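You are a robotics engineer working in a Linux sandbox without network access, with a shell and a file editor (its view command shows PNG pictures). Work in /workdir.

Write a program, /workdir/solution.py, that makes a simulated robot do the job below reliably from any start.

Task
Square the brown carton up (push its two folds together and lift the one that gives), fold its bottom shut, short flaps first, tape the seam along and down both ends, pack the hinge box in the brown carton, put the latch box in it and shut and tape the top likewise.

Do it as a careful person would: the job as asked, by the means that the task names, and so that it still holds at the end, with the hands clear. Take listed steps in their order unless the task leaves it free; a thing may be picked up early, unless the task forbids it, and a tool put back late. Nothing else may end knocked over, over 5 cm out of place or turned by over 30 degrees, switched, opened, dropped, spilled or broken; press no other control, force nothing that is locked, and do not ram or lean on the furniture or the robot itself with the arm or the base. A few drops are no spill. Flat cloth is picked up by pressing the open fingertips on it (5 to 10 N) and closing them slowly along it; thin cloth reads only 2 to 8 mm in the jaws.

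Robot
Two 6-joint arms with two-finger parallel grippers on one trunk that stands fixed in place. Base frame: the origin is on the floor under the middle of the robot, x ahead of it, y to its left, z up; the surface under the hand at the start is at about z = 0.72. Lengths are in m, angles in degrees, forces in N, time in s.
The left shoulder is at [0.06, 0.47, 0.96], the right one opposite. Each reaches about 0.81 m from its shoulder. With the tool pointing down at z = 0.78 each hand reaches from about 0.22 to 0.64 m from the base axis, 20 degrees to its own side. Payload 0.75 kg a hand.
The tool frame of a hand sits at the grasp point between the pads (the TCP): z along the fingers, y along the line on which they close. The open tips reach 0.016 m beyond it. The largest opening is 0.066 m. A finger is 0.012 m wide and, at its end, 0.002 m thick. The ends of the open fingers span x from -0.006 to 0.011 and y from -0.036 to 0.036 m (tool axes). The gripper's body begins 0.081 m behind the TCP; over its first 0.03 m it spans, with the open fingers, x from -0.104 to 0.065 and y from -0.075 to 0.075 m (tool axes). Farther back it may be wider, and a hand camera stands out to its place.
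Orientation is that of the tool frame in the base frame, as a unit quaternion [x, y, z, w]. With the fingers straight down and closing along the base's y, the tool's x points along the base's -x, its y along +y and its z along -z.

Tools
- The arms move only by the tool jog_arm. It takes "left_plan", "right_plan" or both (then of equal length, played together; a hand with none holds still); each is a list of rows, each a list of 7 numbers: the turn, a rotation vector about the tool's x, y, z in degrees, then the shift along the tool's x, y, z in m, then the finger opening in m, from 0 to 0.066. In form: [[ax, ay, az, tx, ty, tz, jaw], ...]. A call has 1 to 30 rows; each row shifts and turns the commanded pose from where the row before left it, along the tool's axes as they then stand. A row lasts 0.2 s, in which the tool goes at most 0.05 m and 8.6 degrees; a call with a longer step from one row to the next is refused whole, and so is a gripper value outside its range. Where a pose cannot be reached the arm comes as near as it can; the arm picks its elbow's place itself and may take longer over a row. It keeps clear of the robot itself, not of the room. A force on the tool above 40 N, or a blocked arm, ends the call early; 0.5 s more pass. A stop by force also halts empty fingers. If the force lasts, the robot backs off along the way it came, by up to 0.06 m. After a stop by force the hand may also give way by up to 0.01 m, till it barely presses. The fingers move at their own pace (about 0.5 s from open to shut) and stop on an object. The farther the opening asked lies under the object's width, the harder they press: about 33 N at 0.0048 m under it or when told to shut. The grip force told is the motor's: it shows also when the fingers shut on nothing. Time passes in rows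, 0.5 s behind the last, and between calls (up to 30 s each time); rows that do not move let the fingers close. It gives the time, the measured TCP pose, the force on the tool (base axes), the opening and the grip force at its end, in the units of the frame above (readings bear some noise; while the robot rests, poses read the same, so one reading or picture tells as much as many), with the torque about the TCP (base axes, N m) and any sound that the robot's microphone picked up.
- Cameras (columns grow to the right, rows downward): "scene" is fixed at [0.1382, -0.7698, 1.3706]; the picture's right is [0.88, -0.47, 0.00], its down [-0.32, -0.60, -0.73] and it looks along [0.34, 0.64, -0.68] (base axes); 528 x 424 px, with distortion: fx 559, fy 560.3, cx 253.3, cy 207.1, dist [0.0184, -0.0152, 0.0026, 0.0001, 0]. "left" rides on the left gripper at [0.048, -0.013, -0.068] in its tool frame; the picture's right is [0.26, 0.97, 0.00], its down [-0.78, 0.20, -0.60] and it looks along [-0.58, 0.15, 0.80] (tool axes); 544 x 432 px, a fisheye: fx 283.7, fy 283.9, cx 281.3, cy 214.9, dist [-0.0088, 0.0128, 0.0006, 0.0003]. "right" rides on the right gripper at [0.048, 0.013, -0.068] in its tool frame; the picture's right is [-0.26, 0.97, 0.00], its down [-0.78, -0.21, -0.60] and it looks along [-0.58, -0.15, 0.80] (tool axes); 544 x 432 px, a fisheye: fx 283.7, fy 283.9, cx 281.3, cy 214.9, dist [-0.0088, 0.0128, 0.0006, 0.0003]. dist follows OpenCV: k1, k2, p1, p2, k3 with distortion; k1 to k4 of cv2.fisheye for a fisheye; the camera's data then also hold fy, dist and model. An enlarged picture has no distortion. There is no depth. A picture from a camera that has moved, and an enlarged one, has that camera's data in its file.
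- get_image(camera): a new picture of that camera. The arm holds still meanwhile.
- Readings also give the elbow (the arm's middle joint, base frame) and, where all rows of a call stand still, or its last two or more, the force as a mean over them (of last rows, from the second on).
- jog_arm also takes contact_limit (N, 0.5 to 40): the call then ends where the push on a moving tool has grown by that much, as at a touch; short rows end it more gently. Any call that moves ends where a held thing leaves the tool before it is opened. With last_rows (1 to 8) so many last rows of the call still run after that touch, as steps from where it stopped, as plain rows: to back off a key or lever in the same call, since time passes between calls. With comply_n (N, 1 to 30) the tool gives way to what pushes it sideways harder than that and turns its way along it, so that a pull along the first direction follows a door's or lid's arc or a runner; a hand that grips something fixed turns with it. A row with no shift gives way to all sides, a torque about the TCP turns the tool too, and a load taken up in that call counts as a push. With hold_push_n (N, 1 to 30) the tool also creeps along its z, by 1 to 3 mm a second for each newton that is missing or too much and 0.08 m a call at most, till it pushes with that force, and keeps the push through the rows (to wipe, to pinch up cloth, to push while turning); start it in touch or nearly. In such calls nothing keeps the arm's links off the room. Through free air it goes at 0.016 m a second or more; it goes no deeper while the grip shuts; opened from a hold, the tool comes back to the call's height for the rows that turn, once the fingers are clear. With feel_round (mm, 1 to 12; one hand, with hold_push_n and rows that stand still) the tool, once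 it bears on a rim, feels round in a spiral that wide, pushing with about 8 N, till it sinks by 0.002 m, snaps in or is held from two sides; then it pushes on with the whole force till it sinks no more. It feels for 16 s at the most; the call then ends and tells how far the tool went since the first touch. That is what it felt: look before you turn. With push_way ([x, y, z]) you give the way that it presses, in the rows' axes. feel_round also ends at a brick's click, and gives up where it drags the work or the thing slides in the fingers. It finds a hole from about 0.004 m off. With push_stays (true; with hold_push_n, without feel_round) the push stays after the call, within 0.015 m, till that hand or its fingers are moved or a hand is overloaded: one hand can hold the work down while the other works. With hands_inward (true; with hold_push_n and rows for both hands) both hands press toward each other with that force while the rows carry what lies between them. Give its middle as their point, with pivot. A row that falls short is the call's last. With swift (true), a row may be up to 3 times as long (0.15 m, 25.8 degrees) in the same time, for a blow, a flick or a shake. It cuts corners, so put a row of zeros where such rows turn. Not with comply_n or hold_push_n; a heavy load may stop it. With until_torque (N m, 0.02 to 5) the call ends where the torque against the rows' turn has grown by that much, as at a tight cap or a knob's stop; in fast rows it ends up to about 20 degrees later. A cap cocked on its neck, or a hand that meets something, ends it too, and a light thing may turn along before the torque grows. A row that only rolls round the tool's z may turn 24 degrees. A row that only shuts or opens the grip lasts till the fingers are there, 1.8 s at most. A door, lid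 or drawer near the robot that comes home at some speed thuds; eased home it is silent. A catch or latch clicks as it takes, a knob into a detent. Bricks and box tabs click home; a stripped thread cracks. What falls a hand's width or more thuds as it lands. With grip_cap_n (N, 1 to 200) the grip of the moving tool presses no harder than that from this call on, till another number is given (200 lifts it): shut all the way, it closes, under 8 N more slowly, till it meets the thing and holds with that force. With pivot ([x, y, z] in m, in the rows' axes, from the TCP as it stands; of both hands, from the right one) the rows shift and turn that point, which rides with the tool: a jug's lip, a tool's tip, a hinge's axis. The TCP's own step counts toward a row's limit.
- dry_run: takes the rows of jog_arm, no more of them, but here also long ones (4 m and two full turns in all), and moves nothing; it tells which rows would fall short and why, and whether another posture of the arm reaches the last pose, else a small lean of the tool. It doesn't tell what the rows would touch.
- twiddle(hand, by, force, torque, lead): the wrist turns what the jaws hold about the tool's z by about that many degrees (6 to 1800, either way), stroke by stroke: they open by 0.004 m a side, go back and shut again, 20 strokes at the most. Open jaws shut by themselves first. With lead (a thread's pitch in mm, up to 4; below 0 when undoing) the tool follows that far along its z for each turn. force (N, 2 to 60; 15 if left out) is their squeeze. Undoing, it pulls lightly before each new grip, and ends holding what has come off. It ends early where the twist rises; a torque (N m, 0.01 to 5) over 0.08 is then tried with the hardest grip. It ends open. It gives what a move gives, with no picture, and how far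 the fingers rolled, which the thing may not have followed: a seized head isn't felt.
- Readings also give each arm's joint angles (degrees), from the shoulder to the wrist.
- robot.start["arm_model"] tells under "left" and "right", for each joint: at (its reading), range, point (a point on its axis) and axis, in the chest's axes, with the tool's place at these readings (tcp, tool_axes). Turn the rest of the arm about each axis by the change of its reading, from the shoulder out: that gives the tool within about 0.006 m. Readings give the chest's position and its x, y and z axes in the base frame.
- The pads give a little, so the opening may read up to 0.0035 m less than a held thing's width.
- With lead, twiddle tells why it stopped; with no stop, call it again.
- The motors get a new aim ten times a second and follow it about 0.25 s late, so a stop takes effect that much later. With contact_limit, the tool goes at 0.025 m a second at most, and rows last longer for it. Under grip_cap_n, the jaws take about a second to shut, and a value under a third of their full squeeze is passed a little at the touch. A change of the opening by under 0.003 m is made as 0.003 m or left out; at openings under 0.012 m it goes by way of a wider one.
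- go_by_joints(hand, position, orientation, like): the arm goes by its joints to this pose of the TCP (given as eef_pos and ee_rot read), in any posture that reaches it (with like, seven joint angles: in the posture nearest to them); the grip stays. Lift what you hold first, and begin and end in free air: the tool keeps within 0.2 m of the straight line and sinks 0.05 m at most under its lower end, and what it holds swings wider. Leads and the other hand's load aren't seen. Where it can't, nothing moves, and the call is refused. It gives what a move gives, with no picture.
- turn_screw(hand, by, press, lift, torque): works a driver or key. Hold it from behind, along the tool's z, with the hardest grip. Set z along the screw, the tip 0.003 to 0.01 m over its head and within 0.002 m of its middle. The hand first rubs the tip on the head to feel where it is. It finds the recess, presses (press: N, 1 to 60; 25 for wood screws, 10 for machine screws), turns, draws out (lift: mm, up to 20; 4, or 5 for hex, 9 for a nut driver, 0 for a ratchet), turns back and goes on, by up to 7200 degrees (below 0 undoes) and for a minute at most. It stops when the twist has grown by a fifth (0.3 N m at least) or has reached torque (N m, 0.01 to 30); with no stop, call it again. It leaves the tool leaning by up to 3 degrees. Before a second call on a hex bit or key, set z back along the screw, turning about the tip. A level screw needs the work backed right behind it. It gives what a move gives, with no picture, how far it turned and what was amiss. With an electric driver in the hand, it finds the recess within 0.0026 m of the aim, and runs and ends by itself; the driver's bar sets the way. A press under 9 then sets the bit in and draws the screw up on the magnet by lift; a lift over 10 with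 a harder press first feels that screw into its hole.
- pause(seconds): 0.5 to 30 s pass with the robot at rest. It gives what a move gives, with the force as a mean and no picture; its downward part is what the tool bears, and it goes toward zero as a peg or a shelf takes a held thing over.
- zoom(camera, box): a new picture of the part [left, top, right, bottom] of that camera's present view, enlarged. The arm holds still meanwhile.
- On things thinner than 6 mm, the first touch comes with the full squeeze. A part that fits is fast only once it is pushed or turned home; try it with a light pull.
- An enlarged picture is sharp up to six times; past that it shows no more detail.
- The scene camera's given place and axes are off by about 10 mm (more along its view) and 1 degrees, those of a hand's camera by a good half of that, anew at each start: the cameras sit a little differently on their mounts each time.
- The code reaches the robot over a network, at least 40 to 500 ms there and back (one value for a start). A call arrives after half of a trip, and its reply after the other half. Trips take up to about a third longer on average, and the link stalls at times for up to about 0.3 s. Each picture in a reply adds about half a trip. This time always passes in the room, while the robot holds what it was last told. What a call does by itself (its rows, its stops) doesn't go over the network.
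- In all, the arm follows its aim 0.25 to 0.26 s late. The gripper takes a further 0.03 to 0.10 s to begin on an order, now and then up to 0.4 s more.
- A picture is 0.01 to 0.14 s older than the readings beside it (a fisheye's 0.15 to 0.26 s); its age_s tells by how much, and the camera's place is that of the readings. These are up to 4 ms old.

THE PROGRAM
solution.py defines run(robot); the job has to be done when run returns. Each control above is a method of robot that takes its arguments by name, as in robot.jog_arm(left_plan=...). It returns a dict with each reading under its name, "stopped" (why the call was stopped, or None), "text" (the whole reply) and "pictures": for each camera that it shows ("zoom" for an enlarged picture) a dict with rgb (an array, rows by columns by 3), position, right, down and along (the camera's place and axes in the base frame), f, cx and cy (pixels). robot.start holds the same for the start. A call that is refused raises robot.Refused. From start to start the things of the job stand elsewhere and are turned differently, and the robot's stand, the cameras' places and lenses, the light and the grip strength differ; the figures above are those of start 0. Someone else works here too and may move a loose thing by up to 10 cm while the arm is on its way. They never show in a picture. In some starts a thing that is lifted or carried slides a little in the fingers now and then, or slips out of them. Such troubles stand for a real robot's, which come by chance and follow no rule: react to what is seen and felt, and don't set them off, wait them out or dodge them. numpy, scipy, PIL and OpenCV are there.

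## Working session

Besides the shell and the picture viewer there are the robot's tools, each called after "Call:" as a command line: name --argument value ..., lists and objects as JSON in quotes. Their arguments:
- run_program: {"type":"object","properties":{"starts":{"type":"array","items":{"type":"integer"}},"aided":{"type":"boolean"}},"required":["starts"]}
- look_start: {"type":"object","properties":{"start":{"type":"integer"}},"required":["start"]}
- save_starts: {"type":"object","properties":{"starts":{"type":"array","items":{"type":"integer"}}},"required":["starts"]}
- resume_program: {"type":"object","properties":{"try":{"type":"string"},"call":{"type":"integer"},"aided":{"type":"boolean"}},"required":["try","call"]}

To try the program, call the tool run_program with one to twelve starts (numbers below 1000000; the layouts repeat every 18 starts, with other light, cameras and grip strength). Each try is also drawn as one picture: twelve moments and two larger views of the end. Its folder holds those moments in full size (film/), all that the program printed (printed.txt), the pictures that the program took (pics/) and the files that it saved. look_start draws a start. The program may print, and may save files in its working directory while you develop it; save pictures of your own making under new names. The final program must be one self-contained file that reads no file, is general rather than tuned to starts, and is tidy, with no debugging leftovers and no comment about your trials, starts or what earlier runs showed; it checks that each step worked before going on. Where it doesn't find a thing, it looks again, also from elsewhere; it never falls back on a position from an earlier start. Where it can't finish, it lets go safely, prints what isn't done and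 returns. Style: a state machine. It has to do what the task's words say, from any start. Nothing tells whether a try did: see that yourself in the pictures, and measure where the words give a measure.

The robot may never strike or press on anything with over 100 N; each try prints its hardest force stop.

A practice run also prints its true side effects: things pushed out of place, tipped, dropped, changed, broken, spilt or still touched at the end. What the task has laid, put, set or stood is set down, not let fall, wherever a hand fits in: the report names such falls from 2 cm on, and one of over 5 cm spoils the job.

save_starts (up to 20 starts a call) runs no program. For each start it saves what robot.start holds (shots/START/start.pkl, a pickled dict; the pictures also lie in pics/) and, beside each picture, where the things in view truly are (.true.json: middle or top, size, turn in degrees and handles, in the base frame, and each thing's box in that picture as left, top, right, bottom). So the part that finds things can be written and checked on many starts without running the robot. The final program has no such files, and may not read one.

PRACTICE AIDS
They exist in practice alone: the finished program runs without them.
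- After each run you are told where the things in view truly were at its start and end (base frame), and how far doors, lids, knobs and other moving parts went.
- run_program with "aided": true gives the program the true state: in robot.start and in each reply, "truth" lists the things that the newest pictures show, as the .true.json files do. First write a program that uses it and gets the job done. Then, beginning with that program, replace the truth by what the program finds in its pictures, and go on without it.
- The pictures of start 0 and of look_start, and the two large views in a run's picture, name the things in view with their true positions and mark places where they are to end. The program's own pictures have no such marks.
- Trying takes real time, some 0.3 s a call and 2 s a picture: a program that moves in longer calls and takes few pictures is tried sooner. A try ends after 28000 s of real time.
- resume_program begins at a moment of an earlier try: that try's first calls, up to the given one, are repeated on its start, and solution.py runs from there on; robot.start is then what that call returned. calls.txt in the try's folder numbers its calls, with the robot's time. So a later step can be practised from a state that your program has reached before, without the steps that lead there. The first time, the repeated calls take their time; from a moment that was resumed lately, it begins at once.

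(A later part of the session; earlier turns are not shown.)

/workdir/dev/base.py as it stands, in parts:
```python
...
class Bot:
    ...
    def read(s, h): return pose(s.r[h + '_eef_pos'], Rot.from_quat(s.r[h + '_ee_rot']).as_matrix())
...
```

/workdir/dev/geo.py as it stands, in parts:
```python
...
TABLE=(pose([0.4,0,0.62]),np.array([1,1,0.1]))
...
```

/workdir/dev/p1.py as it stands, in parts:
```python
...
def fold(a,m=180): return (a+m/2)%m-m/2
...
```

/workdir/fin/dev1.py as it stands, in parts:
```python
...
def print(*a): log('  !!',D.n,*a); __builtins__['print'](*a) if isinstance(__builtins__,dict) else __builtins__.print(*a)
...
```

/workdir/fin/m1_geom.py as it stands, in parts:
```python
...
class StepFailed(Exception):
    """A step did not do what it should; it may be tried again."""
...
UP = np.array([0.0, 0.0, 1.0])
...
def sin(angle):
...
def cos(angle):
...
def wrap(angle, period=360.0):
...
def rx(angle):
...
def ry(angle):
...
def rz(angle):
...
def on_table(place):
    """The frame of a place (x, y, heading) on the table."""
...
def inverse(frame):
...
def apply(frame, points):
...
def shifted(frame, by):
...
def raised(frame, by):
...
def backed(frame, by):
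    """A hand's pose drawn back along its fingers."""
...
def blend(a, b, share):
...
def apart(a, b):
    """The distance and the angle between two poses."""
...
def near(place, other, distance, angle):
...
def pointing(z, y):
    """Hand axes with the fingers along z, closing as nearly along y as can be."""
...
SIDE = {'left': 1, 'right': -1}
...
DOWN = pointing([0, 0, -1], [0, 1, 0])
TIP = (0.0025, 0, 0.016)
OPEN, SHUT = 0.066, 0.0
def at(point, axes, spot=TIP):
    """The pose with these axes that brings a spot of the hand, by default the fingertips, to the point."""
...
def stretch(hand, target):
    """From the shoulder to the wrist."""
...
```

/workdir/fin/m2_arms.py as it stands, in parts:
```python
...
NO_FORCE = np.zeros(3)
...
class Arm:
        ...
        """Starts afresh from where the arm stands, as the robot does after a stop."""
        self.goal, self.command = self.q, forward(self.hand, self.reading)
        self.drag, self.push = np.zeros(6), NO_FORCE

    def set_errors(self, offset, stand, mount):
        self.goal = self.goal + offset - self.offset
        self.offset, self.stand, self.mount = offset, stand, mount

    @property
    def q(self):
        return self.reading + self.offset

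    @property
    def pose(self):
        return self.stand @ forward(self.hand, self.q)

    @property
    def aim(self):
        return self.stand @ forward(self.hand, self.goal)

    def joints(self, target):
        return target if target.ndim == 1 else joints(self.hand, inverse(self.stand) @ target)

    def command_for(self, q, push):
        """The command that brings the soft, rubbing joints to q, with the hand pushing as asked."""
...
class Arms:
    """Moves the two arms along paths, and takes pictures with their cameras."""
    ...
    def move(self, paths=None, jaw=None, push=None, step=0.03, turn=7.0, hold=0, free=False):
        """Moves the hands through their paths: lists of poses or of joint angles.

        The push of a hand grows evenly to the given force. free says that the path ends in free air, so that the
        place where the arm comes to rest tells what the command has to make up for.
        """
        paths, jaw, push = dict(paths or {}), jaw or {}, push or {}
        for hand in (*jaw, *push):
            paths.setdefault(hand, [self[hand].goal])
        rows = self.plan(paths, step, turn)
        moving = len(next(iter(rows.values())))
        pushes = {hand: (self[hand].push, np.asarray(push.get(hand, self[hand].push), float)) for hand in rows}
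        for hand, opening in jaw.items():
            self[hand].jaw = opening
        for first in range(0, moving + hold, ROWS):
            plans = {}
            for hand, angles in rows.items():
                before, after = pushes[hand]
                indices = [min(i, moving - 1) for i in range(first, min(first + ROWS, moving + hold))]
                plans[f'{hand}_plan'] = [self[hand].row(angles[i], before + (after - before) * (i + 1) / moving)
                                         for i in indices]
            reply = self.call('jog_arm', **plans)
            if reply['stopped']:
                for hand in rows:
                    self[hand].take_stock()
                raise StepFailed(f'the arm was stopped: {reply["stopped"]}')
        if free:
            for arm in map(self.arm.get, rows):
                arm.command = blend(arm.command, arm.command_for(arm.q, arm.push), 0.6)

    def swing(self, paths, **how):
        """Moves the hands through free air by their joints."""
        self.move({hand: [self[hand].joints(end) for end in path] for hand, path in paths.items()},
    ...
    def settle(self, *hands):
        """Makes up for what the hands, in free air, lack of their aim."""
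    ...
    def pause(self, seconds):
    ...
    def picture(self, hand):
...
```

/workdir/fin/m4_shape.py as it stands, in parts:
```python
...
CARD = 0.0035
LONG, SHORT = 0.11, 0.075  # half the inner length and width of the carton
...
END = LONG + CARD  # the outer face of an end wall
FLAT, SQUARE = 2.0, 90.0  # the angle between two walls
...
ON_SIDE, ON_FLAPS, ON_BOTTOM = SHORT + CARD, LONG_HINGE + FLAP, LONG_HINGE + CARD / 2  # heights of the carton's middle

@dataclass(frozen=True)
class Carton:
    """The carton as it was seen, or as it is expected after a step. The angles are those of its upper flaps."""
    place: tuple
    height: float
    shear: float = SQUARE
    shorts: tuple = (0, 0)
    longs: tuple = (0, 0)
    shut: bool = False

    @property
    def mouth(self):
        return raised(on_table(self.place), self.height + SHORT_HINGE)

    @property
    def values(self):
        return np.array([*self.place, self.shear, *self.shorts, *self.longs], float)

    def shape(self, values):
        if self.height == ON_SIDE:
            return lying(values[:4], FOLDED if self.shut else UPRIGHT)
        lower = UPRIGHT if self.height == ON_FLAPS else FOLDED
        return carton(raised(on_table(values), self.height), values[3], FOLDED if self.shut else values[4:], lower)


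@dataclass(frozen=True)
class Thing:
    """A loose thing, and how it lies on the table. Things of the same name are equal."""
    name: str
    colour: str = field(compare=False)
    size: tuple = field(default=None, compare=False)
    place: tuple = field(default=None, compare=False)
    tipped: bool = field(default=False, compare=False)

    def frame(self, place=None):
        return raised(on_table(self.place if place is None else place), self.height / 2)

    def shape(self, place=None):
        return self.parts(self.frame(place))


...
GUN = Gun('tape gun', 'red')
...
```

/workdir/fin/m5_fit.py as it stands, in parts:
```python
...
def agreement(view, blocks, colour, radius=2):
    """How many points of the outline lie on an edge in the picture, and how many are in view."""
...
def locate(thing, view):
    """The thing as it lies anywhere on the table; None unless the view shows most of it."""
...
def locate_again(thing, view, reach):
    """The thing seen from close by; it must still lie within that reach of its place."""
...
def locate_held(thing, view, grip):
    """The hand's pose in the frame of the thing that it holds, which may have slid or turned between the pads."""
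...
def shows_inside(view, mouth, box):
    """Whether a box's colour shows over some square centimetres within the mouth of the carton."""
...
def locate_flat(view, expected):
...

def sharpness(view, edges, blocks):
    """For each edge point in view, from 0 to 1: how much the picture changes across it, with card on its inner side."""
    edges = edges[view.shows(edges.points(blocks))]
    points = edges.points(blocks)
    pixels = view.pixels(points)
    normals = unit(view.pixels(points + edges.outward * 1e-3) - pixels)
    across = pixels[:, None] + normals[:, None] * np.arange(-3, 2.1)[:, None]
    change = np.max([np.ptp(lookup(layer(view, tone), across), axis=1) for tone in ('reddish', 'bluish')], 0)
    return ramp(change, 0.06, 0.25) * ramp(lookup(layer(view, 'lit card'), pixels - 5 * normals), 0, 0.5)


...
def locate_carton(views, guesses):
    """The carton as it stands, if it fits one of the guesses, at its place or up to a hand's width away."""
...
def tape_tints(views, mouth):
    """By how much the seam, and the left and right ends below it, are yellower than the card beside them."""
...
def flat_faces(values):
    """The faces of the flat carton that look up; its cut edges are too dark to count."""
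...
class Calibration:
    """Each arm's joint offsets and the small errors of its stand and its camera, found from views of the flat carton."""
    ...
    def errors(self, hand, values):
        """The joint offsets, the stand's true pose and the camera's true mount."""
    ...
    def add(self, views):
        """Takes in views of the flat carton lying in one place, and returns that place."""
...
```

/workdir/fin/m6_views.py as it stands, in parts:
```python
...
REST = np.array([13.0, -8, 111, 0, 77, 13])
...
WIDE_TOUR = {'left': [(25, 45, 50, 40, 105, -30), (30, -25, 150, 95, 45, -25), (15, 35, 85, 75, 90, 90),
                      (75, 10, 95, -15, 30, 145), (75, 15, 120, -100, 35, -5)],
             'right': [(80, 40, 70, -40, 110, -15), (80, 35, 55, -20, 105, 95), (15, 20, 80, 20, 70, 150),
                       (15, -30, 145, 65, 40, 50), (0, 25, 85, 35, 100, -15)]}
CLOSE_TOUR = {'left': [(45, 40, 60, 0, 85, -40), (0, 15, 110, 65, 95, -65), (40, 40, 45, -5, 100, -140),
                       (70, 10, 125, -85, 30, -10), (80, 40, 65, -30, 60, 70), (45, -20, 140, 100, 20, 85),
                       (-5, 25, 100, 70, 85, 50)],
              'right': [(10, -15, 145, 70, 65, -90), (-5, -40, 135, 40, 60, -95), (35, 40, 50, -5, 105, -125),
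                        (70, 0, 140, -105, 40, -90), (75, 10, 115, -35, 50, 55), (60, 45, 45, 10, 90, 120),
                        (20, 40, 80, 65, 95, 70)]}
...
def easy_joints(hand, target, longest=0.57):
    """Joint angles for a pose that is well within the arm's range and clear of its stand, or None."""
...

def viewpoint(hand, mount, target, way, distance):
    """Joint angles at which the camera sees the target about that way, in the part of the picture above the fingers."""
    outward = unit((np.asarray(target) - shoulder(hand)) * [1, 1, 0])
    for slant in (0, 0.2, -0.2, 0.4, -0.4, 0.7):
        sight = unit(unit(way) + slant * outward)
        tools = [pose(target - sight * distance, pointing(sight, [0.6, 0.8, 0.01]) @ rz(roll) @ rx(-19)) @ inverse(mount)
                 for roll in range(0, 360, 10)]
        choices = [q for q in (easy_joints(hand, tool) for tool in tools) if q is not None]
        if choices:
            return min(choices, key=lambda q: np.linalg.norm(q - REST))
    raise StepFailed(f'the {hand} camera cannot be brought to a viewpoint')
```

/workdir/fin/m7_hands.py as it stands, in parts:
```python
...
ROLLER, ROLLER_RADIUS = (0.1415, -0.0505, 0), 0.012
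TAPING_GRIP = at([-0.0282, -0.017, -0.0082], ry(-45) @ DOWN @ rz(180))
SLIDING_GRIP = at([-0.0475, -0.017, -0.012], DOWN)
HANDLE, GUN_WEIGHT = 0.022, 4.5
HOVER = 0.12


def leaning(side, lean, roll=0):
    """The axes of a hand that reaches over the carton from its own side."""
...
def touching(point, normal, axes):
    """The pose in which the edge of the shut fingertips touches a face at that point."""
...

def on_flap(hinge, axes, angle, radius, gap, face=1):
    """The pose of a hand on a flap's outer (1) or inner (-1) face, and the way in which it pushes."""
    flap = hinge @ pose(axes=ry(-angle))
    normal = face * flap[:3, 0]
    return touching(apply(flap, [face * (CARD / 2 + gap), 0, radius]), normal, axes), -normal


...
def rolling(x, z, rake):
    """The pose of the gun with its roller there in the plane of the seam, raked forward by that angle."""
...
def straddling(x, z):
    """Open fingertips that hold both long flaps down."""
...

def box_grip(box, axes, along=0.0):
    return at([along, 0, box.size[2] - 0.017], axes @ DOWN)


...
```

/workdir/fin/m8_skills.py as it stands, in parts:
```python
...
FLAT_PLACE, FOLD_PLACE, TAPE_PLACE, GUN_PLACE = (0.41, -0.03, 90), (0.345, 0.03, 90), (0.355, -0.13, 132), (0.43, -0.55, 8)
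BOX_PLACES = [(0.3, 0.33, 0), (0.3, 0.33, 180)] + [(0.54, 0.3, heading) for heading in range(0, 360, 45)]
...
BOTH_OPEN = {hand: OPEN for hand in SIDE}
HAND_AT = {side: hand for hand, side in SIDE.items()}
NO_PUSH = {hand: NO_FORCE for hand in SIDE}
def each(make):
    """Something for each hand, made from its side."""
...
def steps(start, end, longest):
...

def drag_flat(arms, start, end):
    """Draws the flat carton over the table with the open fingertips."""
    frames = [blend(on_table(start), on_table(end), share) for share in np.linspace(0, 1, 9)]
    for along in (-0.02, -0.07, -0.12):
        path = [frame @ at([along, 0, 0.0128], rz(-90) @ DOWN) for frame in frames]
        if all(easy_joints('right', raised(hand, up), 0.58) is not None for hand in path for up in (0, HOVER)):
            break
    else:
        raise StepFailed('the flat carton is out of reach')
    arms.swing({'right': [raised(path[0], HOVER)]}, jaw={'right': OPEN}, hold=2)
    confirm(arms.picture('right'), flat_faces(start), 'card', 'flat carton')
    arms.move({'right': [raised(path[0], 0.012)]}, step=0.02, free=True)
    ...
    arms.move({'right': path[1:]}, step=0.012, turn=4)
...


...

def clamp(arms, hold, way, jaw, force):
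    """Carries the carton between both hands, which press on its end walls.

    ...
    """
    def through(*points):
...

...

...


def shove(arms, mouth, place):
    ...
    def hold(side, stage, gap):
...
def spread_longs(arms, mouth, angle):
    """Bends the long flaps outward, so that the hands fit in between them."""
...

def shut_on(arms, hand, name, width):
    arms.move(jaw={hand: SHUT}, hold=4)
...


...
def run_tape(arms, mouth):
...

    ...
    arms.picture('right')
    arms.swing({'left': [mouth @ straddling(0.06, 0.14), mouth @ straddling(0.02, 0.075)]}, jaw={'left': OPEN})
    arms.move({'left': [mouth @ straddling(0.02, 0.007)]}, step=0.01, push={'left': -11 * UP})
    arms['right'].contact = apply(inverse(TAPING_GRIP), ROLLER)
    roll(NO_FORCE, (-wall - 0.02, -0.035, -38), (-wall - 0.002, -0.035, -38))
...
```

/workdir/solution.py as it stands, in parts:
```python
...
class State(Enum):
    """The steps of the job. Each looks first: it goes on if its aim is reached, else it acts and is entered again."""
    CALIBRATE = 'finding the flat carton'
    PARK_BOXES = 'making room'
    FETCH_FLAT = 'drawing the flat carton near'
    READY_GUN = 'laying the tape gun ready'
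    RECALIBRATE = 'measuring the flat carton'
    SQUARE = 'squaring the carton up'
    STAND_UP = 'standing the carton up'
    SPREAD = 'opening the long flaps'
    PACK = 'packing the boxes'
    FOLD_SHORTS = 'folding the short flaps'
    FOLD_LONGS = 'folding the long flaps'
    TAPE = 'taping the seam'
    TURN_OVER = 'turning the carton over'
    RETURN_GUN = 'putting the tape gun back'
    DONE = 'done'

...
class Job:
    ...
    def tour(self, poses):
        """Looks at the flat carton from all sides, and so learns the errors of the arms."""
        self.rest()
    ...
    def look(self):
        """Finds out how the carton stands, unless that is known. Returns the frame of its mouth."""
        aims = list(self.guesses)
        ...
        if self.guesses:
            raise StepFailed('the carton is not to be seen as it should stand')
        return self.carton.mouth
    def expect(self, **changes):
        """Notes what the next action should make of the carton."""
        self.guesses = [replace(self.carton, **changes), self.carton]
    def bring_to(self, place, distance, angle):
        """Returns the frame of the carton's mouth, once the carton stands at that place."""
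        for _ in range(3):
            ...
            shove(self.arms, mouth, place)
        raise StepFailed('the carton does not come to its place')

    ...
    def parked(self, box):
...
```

```bash
cd /workdir/fin; python3 - <<'EOF'
import re
def sub(f,a,b):
    s=open(f).read(); assert s.count(a)==1,(f,a,s.count(a)); open(f,'w').write(s.replace(a,b))
sub('m2_arms.py',"""                raise StepFailed(f'the arm was stopped: {reply["stopped"]}')
        if free:
            for arm in map(self.arm.get, rows):
                arm.command = blend(arm.command, arm.command_for(arm.q, arm.push), 0.6)
""","""                raise StepFailed(f'the arm was stopped: {reply["stopped"]}')
        for arm in map(self.arm.get, rows):
            if arm.load and arm.empty:
                raise StepFailed(f'the {arm.load.thing.name} has slipped out')
            if free:
                arm.command = blend(arm.command, arm.command_for(arm.q, arm.push), 0.6)
""")
sub('m2_arms.py',"""    def joints(self, target):
        return target if""","""    @property
    def empty(self):
        return self.gap < 0.008

    def joints(self, target):
        return target if""")
sub('m4_shape.py',"""    def shape(self, values):
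        if self.height == ON_SIDE:""",'''    def sheared(self, shear):
        """The carton with the wall that it lies on in the same place, at another angle."""
        x, y, _ = apply(on_table(self.place), [SHORT * (cos(self.shear) - cos(shear)), 0, 0])
        return replace(self, place=(x, y, self.place[2]), shear=shear)

    def shape(self, values):
        if self.height == ON_SIDE:''')
sub('m5_fit.py',"""def sharpness(view, edges, blocks):""",'''def check_flat(view, place):
    on_edge, in_view = agreement(view, flat_faces(place), 'card', 9)
    if on_edge <= 0.5 * in_view:
        raise StepFailed('the flat carton is not where it was')


def sharpness(view, edges, blocks):''')
sub('m6_views.py',"""def viewpoint(""",'''def easy_path(hand, path):
    """Whether the arm passes through all these poses in one posture."""
    angles = [easy_joints(hand, target, 0.58) for target in path]
    return all(q is not None for q in angles) and (np.abs(np.diff(angles, axis=0)) < 120).all()


def viewpoint(''')
s=open('m7_hands.py').read()
s=s.replace("""TAPING_GRIP = at([-0.0282, -0.017, -0.0082], ry(-45) @ DOWN @ rz(180))
SLIDING_GRIP = at([-0.0475, -0.017, -0.012], DOWN)
HANDLE, GUN_WEIGHT = 0.022, 4.5
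HOVER = 0.12
""","""TAPING_GRIP = at([-0.027, -0.017, -0.014], ry(-45) @ DOWN @ rz(180))  # a grip is the hand's pose in the thing's frame
HOVER = 0.12
""")
s=s.replace('''def on_flap(hinge''','''def on_flat(side, along):
    """Open fingertips on the flat carton, which slopes down to its left fold."""
    top = np.interp(along, [LONG - SHORT, LONG + SHORT], [0.0122, 0.007])
    return touching([along, 0, top], UP, leaning(side, 30 if side > 0 else 15))


def dragging(start, end):
    """Paths that draw the flat carton to a place, and where it gets to. Only the two hands together can turn it."""
    unturned = (*end[:2], start[2])
    for place, spots in ((end, {'left': 0.1, 'right': -0.1}), (unturned, {'right': -0.02}), (unturned, {'right': -0.1})):
        frames = [blend(on_table(start), on_table(place), share) for share in np.linspace(0, 1, 9)]
        paths = {hand: [frame @ on_flat(SIDE[hand], along) for frame in frames] for hand, along in spots.items()}
        if all(easy_path(hand, [raised(path[0], HOVER), *path, raised(path[-1], HOVER)]) for hand, path in paths.items()):
            return paths, place
    raise StepFailed('the flat carton is out of reach')


def on_flap(hinge''')
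i=s.index('def box_grip')
s=s[:i]+'''def way_to(thing, grip):
    """The hand's poses on its way to a thing: for a look, for a look from close by, and on into the grip."""
    if thing == GUN:
        return [thing.frame() @ shifted(grip, by) for by in ([-0.02, 0, 0.16], [-0.02, 0, 0.065], [-0.012, 0, 0.012], 0)]
    return [thing.frame() @ backed(grip, by) for by in (HOVER, 0.045, 0.012, 0)]


def sliding(gun, place):
    """A grip for sliding the gun to a place, and where it gets to with that one grip."""
    turn = wrap(place[2] - gun.place[2])
    for most, flip in itertools.product((90, 45), (0, 180)):
        end = replace(gun, place=(*place[:2], gun.place[2] + np.clip(turn, -most, most)))
        grip = at([-0.0475, -0.017, -0.012], DOWN @ rz(flip))
        if easy_path('right', way_to(gun, grip) + way_to(end, grip)[::-1]):
            return grip, end
    raise StepFailed('the tape gun is out of reach')


def carrying(box, beds, tilts=(0, 14, -14, 28, -28, 36, -36), along=0.0):
    """A grip for a box, the handiest of some frames to set it down on, and the left hand's pose for that.

    Where the box is hard to reach, the hand comes at it askew, and it turns in line as the jaws shut.
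    """
    def grip_with(axes):
        return at([along, 0, box.height / 2 - 0.017], axes @ DOWN)

    choices = []
    for tilt in tilts:
        puts = [(bed, raised(bed, box.height / 2) @ grip_with(ry(-tilt))) for bed in beds]
        puts = [(bed, put, easy_joints('left', put)) for bed, put in puts]
        for yaw, lean, flip in itertools.product((0, 10, -10, 20, -20), (0, 10, -10, 18, -18), (0, 180)):
            grip = pose(axes=rz(flip)) @ grip_with(rz(yaw) @ rx(lean) @ ry(-tilt))
            hover, *_, taking = way_to(box, grip)
            first = easy_joints('left', taking, 0.588)
            if first is not None and easy_joints('left', hover, 0.588) is not None:
                reach = max(np.linalg.norm(stretch('left', taking)) - 0.55, 0)
                cost = abs(yaw) + 2 * abs(lean) + 0.4 * abs(tilt) + 400 * reach + 0.03 * np.abs(first - REST).sum()
                choices += [(cost + 0.03 * np.abs(first - last).sum() + 40 * apart(taking, put)[0], grip, bed, put)
                            for bed, put, last in puts if last is not None]
    if not choices:
        raise StepFailed(f'the {box.name} is out of reach')
    return min(choices, key=lambda choice: choice[0])[1:]


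'''
open('m7_hands.py','w').write(s)

s=open('m8_skills.py').read()
i=s.index('def drag_flat'); j=s.index('def clamp')
s=s[:i]+'''def drag_flat(arms, place, paths):
    """Draws the flat carton over the table with the open fingertips."""
    def over(index, *heights):
        return {hand: [raised(path[index], height) for height in heights] for hand, path in paths.items()}

    arms.swing(over(0, HOVER), jaw={hand: OPEN for hand in paths}, hold=2)
    check_flat(arms.picture('right'), place)
    arms.move(over(0, 0.012), step=0.02, free=True)
    arms.move(over(0, 0.004, 0, 0), step=0.005, push={hand: -(3 if hand == 'left' else 6) * UP for hand in paths})
    arms.move({hand: path[1:] for hand, path in paths.items()}, step=0.012, turn=4)
    arms.move(over(-1, 0, 0.005), push={hand: NO_FORCE for hand in paths})
    arms.move(over(-1, HOVER))


class Squaring:
    """The hands at the two folds of the lying carton. The right fold gives: its short wall rises round a crease.

    The right jaws stand a little open, so that the lower finger on the table sets the upper tip at the fold's height.
    """

    AXES = {'left': pointing([-0.85, 0, -1], [1, 0, -0.85]), 'right': pointing([0.8, 0, -1], [1, 0, 0.8])}
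    SPAN = 0.371  # from fold to fold

    def __init__(self, arms, carton, gap):
        self.arms, self.place, self.gaps = arms, carton.sheared(0).place, {'left': SHUT, 'right': gap}
        self.frame = on_table(self.place)
        self.crease = np.array([SHORT - LONG, 0, 0.002])

    def spot(self, hand):
        return np.add(TIP, [0, self.gaps[hand] / 2, 0])

    def tip(self, hand):
        return apply(inverse(self.frame) @ self.arms[hand].pose, self.spot(hand))

    def through(self, hand, *points):
        return {hand: [self.frame @ at(point, self.AXES[hand], self.spot(hand)) for point in points]}

    def beside(self, distance, z, hands=SIDE):
        return {hand: self.through(hand, [SIDE[hand] * distance, 0, z + 0.63 * self.gaps[hand]])[hand] for hand in hands}

    def arc(self, radius, *angles, centre=None):
        centre = self.crease if centre is None else centre
        return self.through('right', *[centre + radius * np.array([-cos(angle), 0, sin(angle)]) for angle in angles])

    def squeeze(self, force, slope=0):
        along = force * np.array([cos(slope), 0, -sin(slope)])
        return {'left': self.frame[:3, :3] @ (along * [-1, 0, 0]), 'right': self.frame[:3, :3] @ along}

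    def pry(self):
        """Pushes the folds of the flat carton together and lifts the right one till the walls part."""
        arms = self.arms
        arms.swing(self.beside(0.21, 0.16), jaw=self.gaps, hold=2)
        check_flat(arms.picture('right'), self.place)
        arms.move(self.beside(0.195, 0.015), step=0.02, free=True, hold=1)
        arms.settle(*SIDE)
        arms.move(self.beside(0.194, -0.001), step=0.005, hold=1)
        if max(self.tip(hand)[2] - 0.63 * gap for hand, gap in self.gaps.items()) > 0.005:
            raise StepFailed('a fingertip has landed on the flat carton')
        far = self.tip('right') + [self.SPAN, 0, 0]
        self.crease = np.array([far[0] - 2 * LONG, 0, 0.002])
        arms.move(self.beside(far[0] - 0.003, -0.001, ['left']), step=0.003)
        arms.move(push={'left': self.squeeze(3)['left']}, hold=1)
        arms.move(self.arc(self.SPAN, 0.3, centre=far), step=0.001, push=self.squeeze(4))
        arms.move(self.arc(self.SPAN, 1, 2.5, centre=far), step=0.004, push=self.squeeze(6, 2))
        arms.move(self.arc(self.SPAN, *[2.5] * 5, centre=far), push=self.squeeze(14, 2), hold=1)
        arms.move(self.arc(0.15, 14, 25), step=0.004, push=self.squeeze(12, 20), hold=1)
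        if abs(np.linalg.norm(self.tip('right') - self.crease) - 0.15) > 0.007:
            arms.move(self.arc(0.155, 14, 5), step=0.008, push=NO_PUSH)
            arms.move(self.beside(0.21, 0.004), step=0.008)
            raise StepFailed('the walls of the flat carton do not part')
        return 25

    def join(self, shear):
        """Takes the folds of a carton that stands partly open between the fingertips."""
        outside = self.arc(0.17, shear)
        self.arms.swing(self.beside(0.21, 0.16, ['left']) | {'right': [raised(outside['right'][0], 0.08)]}, jaw=self.gaps)
        self.arms.move(self.beside(0.196, 0.002, ['left']) | outside, step=0.015, free=True)
        self.arms.move(self.beside(0.186, 0, ['left']) | self.arc(0.147, shear), step=0.004)
        return shear

    def bend(self, shear):
        """Bends the carton over so far that it springs back to square."""
        arms = self.arms
        arms.move(self.arc(0.147, shear + 5, shear + 10), step=0.008, push=NO_PUSH)
        arms.move(self.arc(0.147, *steps(shear + 10, 85, 10)[1:]), step=0.008)
        arms.move(self.through('left', [0.21, 0, 0.01], [0.21, 0, 0.16]), step=0.02)
        arms.move(self.arc(0.148, 95, 105, 115, 125, 131, 137), step=0.008)
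        arms.pause(3)
        arms.move(self.arc(0.152, 120, 105, 90), step=0.008)
        arms.move({'right': [raised(self.arc(0.19, 80)['right'][0], up) for up in (0, 0.06)]}, step=0.015)


'''+s[j:]
i=s.index('def shut_on')
s=s[:i]+'''@dataclass
class Load:
    """A thing in the jaws, the way by which the hand came to it, and the weight that the hand bears."""
    thing: Thing
    grip: np.ndarray
    way: list
    weight: float = 0


def take(arms, thing, grip):
    """Takes hold of a thing, looking twice on the way whether it still lies there. Returns the load."""
    hand = thing.hand
    arms.swing({hand: way_to(thing, grip)[:1]}, jaw={hand: thing.opening}, hold=2)
    thing = locate_again(thing, arms.picture(hand), 0.02)
    arms.move({hand: way_to(thing, grip)[1:2]}, step=0.02, free=True)
    arms.settle(hand)
    thing = locate_again(thing, arms.picture(hand), 0.008)
    way = way_to(thing, grip)
    arms.move({hand: way[2:]}, step=0.012)
    arms.move(jaw={hand: SHUT}, hold=4)
    if abs(arms[hand].gap - thing.width) > 0.005:
        let_go(arms, hand, thing.opening, way[-2::-1])
        raise StepFailed(f'the jaws have missed the {thing.name}')
    arms[hand].load = Load(thing, grip, way)
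    return arms[hand].load


def let_go(arms, hand, opening, way):
    arms[hand].load = None
    arms.move(jaw={hand: opening}, hold=3)
    arms.move({hand: way}, step=0.025)


def put_back(arms, hand):
    """Sets the load down where it was taken from."""
    load = arms[hand].load
    taken = load.way[-1]
    arms.swing({hand: [raised(taken, max(0.15, arms[hand].aim[2, 3] - taken[2, 3] - 0.03))]}, step=0.025)
    arms.move({hand: [raised(taken, 0.018)]}, step=0.015)
    arms.move({hand: [taken]}, step=0.004)
    load.weight = 0
    arms.move({hand: [taken] * 2})
    let_go(arms, hand, load.thing.opening, load.way[-2::-1])


def lower_box(arms, put, beyond=0.0):
    """Lowers a box step by step, if need be beyond that pose, till the hand stays behind: the box may have slid."""
    def behind():
        return arms['left'].pose[2, 3] - arms['left'].aim[2, 3]

    arms.move({'left': [raised(put, 0.016)]}, step=0.012, hold=1)
    in_air = behind()
    for height in steps(0.012, -0.004 - beyond, 0.004):
        arms.move({'left': [raised(put, height)]}, hold=1)
        if behind() - in_air > 0.003:
            return


def park_box(arms, box, grip, put):
    taken = take(arms, box, grip).way[-1]
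    arms.move({'left': [raised(taken, 0.05)]}, step=0.015)
    arms.swing({'left': [raised(blend(taken, put, share), 0.05) for share in (0.33, 0.67, 1)]}, step=0.025)
    lower_box(arms, put)
    let_go(arms, 'left', OPEN, [backed(put, HOVER)])


def pack_box(arms, box, floor, filled):
    """Sets a box down across the middle of the carton's floor, on top of what fills it to that height."""
    grip, bed, put = carrying(box, [floor @ pose([0, -0.005, filled], rz(-90))], tilts=(14,), along=0.014)
    above = raised(put, TABLE + 0.19 - bed[2, 3])
    taken = take(arms, box, grip).way[-1]
    arms.move({'left': [raised(taken, 0.19)]}, step=0.025)
    arms.swing({'left': [above]}, step=0.025, hold=2)
    arms.settle('left')
    lower_box(arms, put, filled)
    let_go(arms, 'left', box.width + 0.014, [raised(above, 0.02)])


def slide_gun(arms, end):
    load = arms['right'].load
    way = way_to(end, load.grip)
    arms.move({'right': [raised(load.way[-1], 0.002), raised(way[-1], 0.002), way[-1]]}, step=0.008, turn=4)
    let_go(arms, 'right', GUN.opening, way[-2::-1])


def carry_gun(arms, frame):
    """Lifts the gun and brings it to a pose. The hand's camera tells how it has sunk or slid in the jaws on the way."""
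    load = arms['right'].load
    before = locate_held(GUN, arms.picture('right'), load.grip)
    load.weight = GUN.weight
    arms.move({'right': [raised(load.way[-1], 0.02)]}, step=0.005)
    arms.move({'right': [raised(load.way[-1], 0.15)]}, step=0.015)
    arms.swing({'right': [frame @ load.grip]}, step=0.02, hold=2)
    load.grip = load.grip @ inverse(before) @ locate_held(GUN, arms.picture('right'), load.grip)


def run_tape(arms, mouth):
    """Rolls the gun up the right end, along the seam and down the left end, while the left hand holds the flaps."""
    wall, top = END + ROLLER_RADIUS, 0.017
    carry_gun(arms, mouth @ rolling(-wall - 0.06, 0.03, -30))
    grip = arms['right'].load.grip

    def roll(force, *points):
        arms.move({'right': [mouth @ rolling(*point) @ grip for point in points]}, step=0.006, turn=4,
                  push={'right': mouth[:3, :3] @ force})

'''+s[s.index("    arms.swing({'left': [mouth @ straddling(0.06, 0.14)"):].replace("apply(inverse(TAPING_GRIP), ROLLER)","apply(inverse(grip), ROLLER)")
open('m8_skills.py','w').write(s)
EOF
cat > m9_job.py <<'EOF'
# ---------------------------------------------------------------- the job

class State(Enum):
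    """The steps of the job. Each looks first: it goes on if its aim is reached, else it acts and is entered again."""
    CALIBRATE = 'finding the flat carton'
    PARK_BOXES = 'making room'
    FETCH_FLAT = 'drawing the flat carton near'
    READY_GUN = 'laying the tape gun ready'
    RECALIBRATE = 'measuring the flat carton'
    SQUARE = 'squaring the carton up'
    STAND_UP = 'standing the carton up'
    SPREAD = 'opening the long flaps'
    PACK = 'packing the boxes'
    FOLD_SHORTS = 'folding the short flaps'
    FOLD_LONGS = 'folding the long flaps'
    TAPE = 'taping the seam'
    TURN_OVER = 'turning the carton over'
    RETURN_GUN = 'putting the tape gun back'
    FINISHED = 'finished'


LOOKOUTS = {'left': [(0.42, 0.17), (0.3, 0.22), (0.54, 0.27), (0.5, 0.02), (0.32, 0.0), (0.4, 0.4)],
            'right': [(0.43, -0.52), (0.33, -0.55), (0.52, -0.45), (0.42, -0.65), (0.4, -0.33)]}
FOLD_GAPS = (0.0125, 0.014, 0.0115)  # openings of the right jaws for squaring, taken in turn
MOST_VISITS = 8


class Job:
    def __init__(self, robot):
        self.arms = Arms(robot)
        self.calibration = Calibration({hand: self.arms[hand].mount for hand in SIDE})
        self.state, self.end = State.CALIBRATE, 'bottom'
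        self.visits = Counter()
        self.carton, self.guesses, self.views = None, [], []
        self.spots, self.gun_home = {}, None
        self.packed, self.in_hand = [], None

    # ------------------------------------------------------------ looking

    def rest(self, *hands):
        self.arms.swing({hand: [REST] for hand in hands or SIDE})

    def view(self, hand, target, way=(0.15, 0, -1), distance=0.36):
        self.arms.swing({hand: [viewpoint(hand, self.arms[hand].mount, target, way, distance)]}, jaw={hand: OPEN}, hold=2)
        return self.arms.picture(hand)

    def find(self, thing):
        """Looks for a thing where it should be, then from elsewhere."""
        for spot in filter(None, [self.spots.get(thing), *LOOKOUTS[thing.hand]]):
            found = locate(thing, self.view(thing.hand, (*spot, TABLE + 0.02)))
            if found:
                self.spots[thing] = found.place[:2]
                return found
        raise StepFailed(f'the {thing.name} is not to be seen')

    def note_flat(self, place):
        self.carton, self.guesses = Carton(tuple(place), ON_SIDE, FLAT), []

    def tour(self, poses):
        """Looks at the flat carton from all sides, and so learns the errors of the arms."""
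        self.rest()
        views = []
        for hand in SIDE:
            for q in poses[hand]:
                self.arms.swing({hand: [np.array(q, float)]}, jaw={hand: OPEN}, hold=2)
                views.append(self.arms.picture(hand))
            self.rest(hand)
        self.note_flat(self.calibration.add(views))
        for hand in SIDE:
            self.arms[hand].set_errors(*self.calibration.errors(hand, self.calibration.values))

    def look(self):
        """Finds out how the carton stands, unless that is known. Returns the frame of its mouth."""
        aims = list(self.guesses)
        for _ in range(4):
            if not aims:
                break
            aim = aims.pop(0)
            target, heading = (*aim.place[:2], TABLE + aim.height), aim.place[2]
            self.arms.swing(each(lambda side: [viewpoint(HAND_AT[side], self.arms[HAND_AT[side]].mount, target,
                                                         rz(heading) @ [-0.6 * side, -0.1, -0.8], 0.38)]), jaw=BOTH_OPEN, hold=2)
            self.views = [self.arms.picture(hand) for hand in SIDE]
            found = locate_carton(self.views, self.guesses)
            if found and near(found.place, aim.place, 0.05, 25):
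                self.carton, self.guesses, aims = found, [], []
            elif found:
                self.guesses.insert(0, found)
                aims.insert(0, found)
        if self.guesses:
            raise StepFailed('the carton is not to be seen as it should stand')
        return self.carton.mouth

    def expect(self, **changes):
        """Notes what the next action should make of the carton."""
        self.guesses = [replace(self.carton, **changes), self.carton]

    # ------------------------------------------------------------ bringing things to their places

    def bring_to(self, place, distance=0.025, angle=10):
        """Returns the frame of the carton's mouth, once the carton stands at that place."""
        for _ in range(3):
            mouth = self.look()
            if near(self.carton.place, place, distance, angle):
                return mouth
            self.expect(place=place)
            shove(self.arms, mouth, place)
        raise StepFailed('the carton does not come to its place')

    def park(self, box):
        others = [self.spots[other] for other in BOXES if other != box and other not in self.packed]
        free = [place for place in BOX_PLACES if all(math.dist(place[:2], other) > 0.125 for other in others)]
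        grip, bed, put = carrying(box, [on_table(place) for place in free])
        park_box(self.arms, box, grip, put)
        self.spots[box] = tuple(bed[:2, 3])

    def take_gun(self, gun, grip):
        load = take(self.arms, gun, grip)
        self.gun_home = self.gun_home or load.thing.place

    def gun_at(self, place, distance, angle):
        """Returns the gun if it lies at that place, and slides it there if not."""
        gun = self.find(GUN)
        if gun.tipped:
            raise StepFailed('the tape gun lies upside down')
        if near(gun.place, place, distance, angle):
            return gun
        grip, end = sliding(gun, place)
        self.take_gun(gun, grip)
        slide_gun(self.arms, end)
        self.spots[GUN] = end.place[:2]
        return None

    # ------------------------------------------------------------ the states

    def calibrate(self):
        self.tour(WIDE_TOUR)
        return State.PARK_BOXES

    def park_boxes(self):
        astray = [box for box in map(self.find, BOXES) if not parked(box)]
        if astray:
            self.park(max(astray, key=lambda box: box.place[1]))
            return State.PARK_BOXES
        self.rest('left')
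        return State.FETCH_FLAT

    def fetch_flat(self):
        view = self.view('right', (*self.carton.place[:2], TABLE), (0.3, 0.5, -1), 0.4)
        self.note_flat(locate_flat(view, self.carton.place))
        start = self.carton.place
        if near(start, FLAT_PLACE, 0.015, 5):
            self.rest()
            return State.READY_GUN
        turn = np.clip(wrap(FLAT_PLACE[2] - start[2]), -40, 40)
        paths, end = dragging(start, (*FLAT_PLACE[:2], start[2] + turn))
        drag_flat(self.arms, start, paths)
        self.note_flat(end)
        self.rest('left')
        return State.FETCH_FLAT

    def ready_gun(self):
        return State.RECALIBRATE if self.gun_at(GUN_PLACE, 0.02, 8) else State.READY_GUN

    def recalibrate(self):
        if len(self.calibration.rounds) < 2:
            self.tour(CLOSE_TOUR)
        return State.SQUARE

    def square(self):
        self.look()
        carton = self.carton
        if carton.shear > 76:
            return State.STAND_UP
        if carton.shear < 8 and not near(carton.place, FLAT_PLACE, 0.025, 8):
            return State.FETCH_FLAT
        self.guesses = [carton.sheared(shear) for shear in (SQUARE, FLAT, 65, 40, 18)]
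        hands = Squaring(self.arms, carton, FOLD_GAPS[(self.visits[self.state, self.end] - 1) % len(FOLD_GAPS)])
        hands.bend(hands.pry() if carton.shear < 8 else hands.join(carton.shear))
        return State.SQUARE

    def stand_up(self):
        self.look()
        if self.carton.height == ON_FLAPS:
            return State.SPREAD
        start = self.carton.place
        self.expect(place=FOLD_PLACE, height=ON_FLAPS)
        turn_over(self.arms, start, FOLD_PLACE, (-90, 0), (-0.017, 0), (-ON_FLAPS, ON_FLAPS))
        return State.STAND_UP

    def spread(self):
        mouth = self.bring_to(FOLD_PLACE)
        bend, enough = (50, -15) if self.end == 'bottom' else (72, -32)
        if max(self.carton.longs) < enough:
            return State.FOLD_SHORTS if self.end == 'bottom' else State.PACK
        self.expect(longs=(24 - bend, 24 - bend))
        spread_longs(self.arms, mouth, bend)
        return State.SPREAD

    def pack(self):
        mouth = self.bring_to(FOLD_PLACE)
        self.rest('right')
        if self.in_hand and shows_inside(self.view('left', mouth[:3, 3], (0, -0.1, -1), 0.3), mouth, self.in_hand):
            self.packed.append(self.in_hand)
            self.in_hand = None
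        if len(self.packed) == len(BOXES):
            return State.FOLD_SHORTS
        box = self.find(BOXES[len(self.packed)])
        if parked(box):
            self.in_hand = box
            self.expect()
            pack_box(self.arms, box, raised(on_table(self.carton.place), CARD), sum(other.height for other in self.packed))
        else:
            if math.dist(box.place[:2], self.carton.place[:2]) < 0.25:
                self.bring_to(TAPE_PLACE)
            self.park(self.find(box))
        return State.PACK

    def fold_shorts(self):
        mouth = self.bring_to(FOLD_PLACE)
        if min(self.carton.shorts) > 72:
            return State.FOLD_LONGS
        self.expect(shorts=(86, 86))
        fold_shorts(self.arms, mouth)
        return State.FOLD_SHORTS

    def fold_longs(self):
        mouth = self.bring_to(FOLD_PLACE)
        angles = self.carton.longs
        if min(angles) > 38:
            return State.TAPE
        self.expect(longs=(53, 53))
        fold_longs(self.arms, mouth, angles)
        return State.FOLD_LONGS

    def tape(self):
        mouth = self.bring_to(TAPE_PLACE, 0.015, 5)
        if self.carton.shut and min(tape_tints(self.views, mouth)) > 0.15:
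            return State.TURN_OVER if self.end == 'bottom' else State.RETURN_GUN
        if not self.carton.shut and min(self.carton.longs) < 30:
            return State.FOLD_LONGS
        self.rest('right')
        gun = self.gun_at(GUN_PLACE, 0.03, 12)
        if gun:
            self.take_gun(gun, TAPING_GRIP)
            self.expect(shut=True)
            run_tape(self.arms, mouth)
            put_back(self.arms, 'right')
        self.rest('right')
        return State.TAPE

    def turn_over(self):
        self.look()
        if self.carton.height == ON_BOTTOM:
            self.end = 'top'
            return State.SPREAD
        if self.carton.height == ON_FLAPS:
            self.bring_to(FOLD_PLACE)
        start, tilt = self.carton.place, 0 if self.carton.height == ON_FLAPS else -90
        self.guesses = [Carton(FOLD_PLACE, ON_BOTTOM), self.carton, Carton(FOLD_PLACE, ON_SIDE, shut=True)]
        turn_over(self.arms, start, FOLD_PLACE, (tilt, -180), (0, -0.0145), (-ON_FLAPS, ON_BOTTOM + CARD / 2))
        return State.TURN_OVER

    def return_gun(self):
        self.rest()
        if self.gun_home and not self.gun_at(self.gun_home, 0.015, 8):
            return State.RETURN_GUN
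        self.rest()
        return State.FINISHED

    # ------------------------------------------------------------ running

    def recover(self):
        """Ends any push, draws the hands clear and puts back what they hold."""
        arms = self.arms
        arms.pause(1)
        for arm in arms.arm.values():
            arm.contact, arm.load = TIP, None if arm.empty else arm.load
        arms.move(push=NO_PUSH)
        for hand in SIDE:
            draw_clear(arms, hand)
            if arms[hand].load:
                put_back(arms, hand)
        self.rest()
        if self.carton and not self.guesses:
            self.expect()

    def give_up(self):
        print(f'Not done: {self.state.value} (at work on the {self.end}) and the steps after it.')
        return State.FINISHED if self.state == State.RETURN_GUN else State.RETURN_GUN

    def attempt(self, action, what):
        """Says whether an action went through. Whatever goes wrong, the job must get the chance to let go safely."""
        try:
            self.state = action() or self.state
        except Exception as failure:
            print(f'While {what}: {failure}.')
            return False
        return True

    def step(self):
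        self.visits[self.state, self.end] += 1
        tired = self.visits[self.state, self.end] > MOST_VISITS
        if not self.attempt(self.give_up if tired else getattr(self, self.state.name.lower()), self.state.value):
            if not any(self.attempt(self.recover, 'drawing the hands clear') for _ in range(3)):
                self.give_up()
                self.state = State.FINISHED


def run(robot):
    job = Job(robot)
    while job.state != State.FINISHED:
        job.step()
EOF
python3 - <<'EOF'
f='/workdir/fin/m8_skills.py'
s=open(f).read()
s=s.replace('''def drag_flat(''','''def parked(box):
    return any(near(box.place, place, 0.02, 25) or near(box.place, (*place[:2], place[2] + 180), 0.02, 25) for place in BOX_PLACES)


def draw_clear(arms, hand):
    """Draws a hand back along its fingers and then up above the carton, as far as the arm reaches."""
    path = [backed(arms[hand].aim, 0.02)]
    while path[-1][2, 3] < 0.96 and np.linalg.norm(stretch(hand, raised(path[-1], 0.02))) < 0.59:
        path.append(raised(path[-1], 0.02))
    arms.move({hand: path}, step=0.02)


def drag_flat(''').replace(" or near(box.place, (*place[:2], place[2] + 180), 0.02, 25)","")
open(f,'w').write(s)
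EOF
python3 --version; cat geo.py | head -40
```

```text
Python 3.13.15
from lib import *
def boxpts(lo,hi):
    g=np.stack(np.meshgrid(*[np.linspace(a,b,max(2,int((b-a)/0.03)+2)) for a,b in zip(lo,hi)],indexing='ij'),-1).reshape(-1,3)
    return g[(np.isclose(g,lo)|np.isclose(g,hi)).any(1)]
def handpts(jaw,skip=0.0):
    P=[]
    for d in np.arange(skip,0.098,0.012):
        w=0.002+0.33*d; x0,x1=-0.006-0.22*d,0.011+0.18*d
        for s in (1,-1):
            for x in (x0,x1):
                for y in (jaw/2,jaw/2+w): P.append([x,s*y,0.016-d])
    body=np.vstack([boxpts([-0.03,-0.075,-0.111],[0.02,0.075,-0.081]),boxpts([-0.104,-0.021,-0.13],[-0.03,0.021,-0.084]),boxpts([0.03,-0.03,-0.09],[0.065,0.03,-0.06]),boxpts([-0.035,-0.03,-0.22],[0.03,0.03,-0.111])])
    return np.vstack([P,body])
HP=handpts(0.066)
def armpts(h,q):
    F=chain(h,q); e,w=F[2][:3,3],F[4][:3,3]
    return e+(w-e)*np.linspace(0,1,11)[:,None]
def sdbox(P,T,half):
    d=np.abs(apply(inverse(T),P))-half
    return (np.linalg.norm(np.maximum(d,0),axis=1)+np.minimum(d.max(1),0)).min()
PLATE=(pose([-0.1,0,0.775]),np.array([0.268,0.62,0.055]))
```

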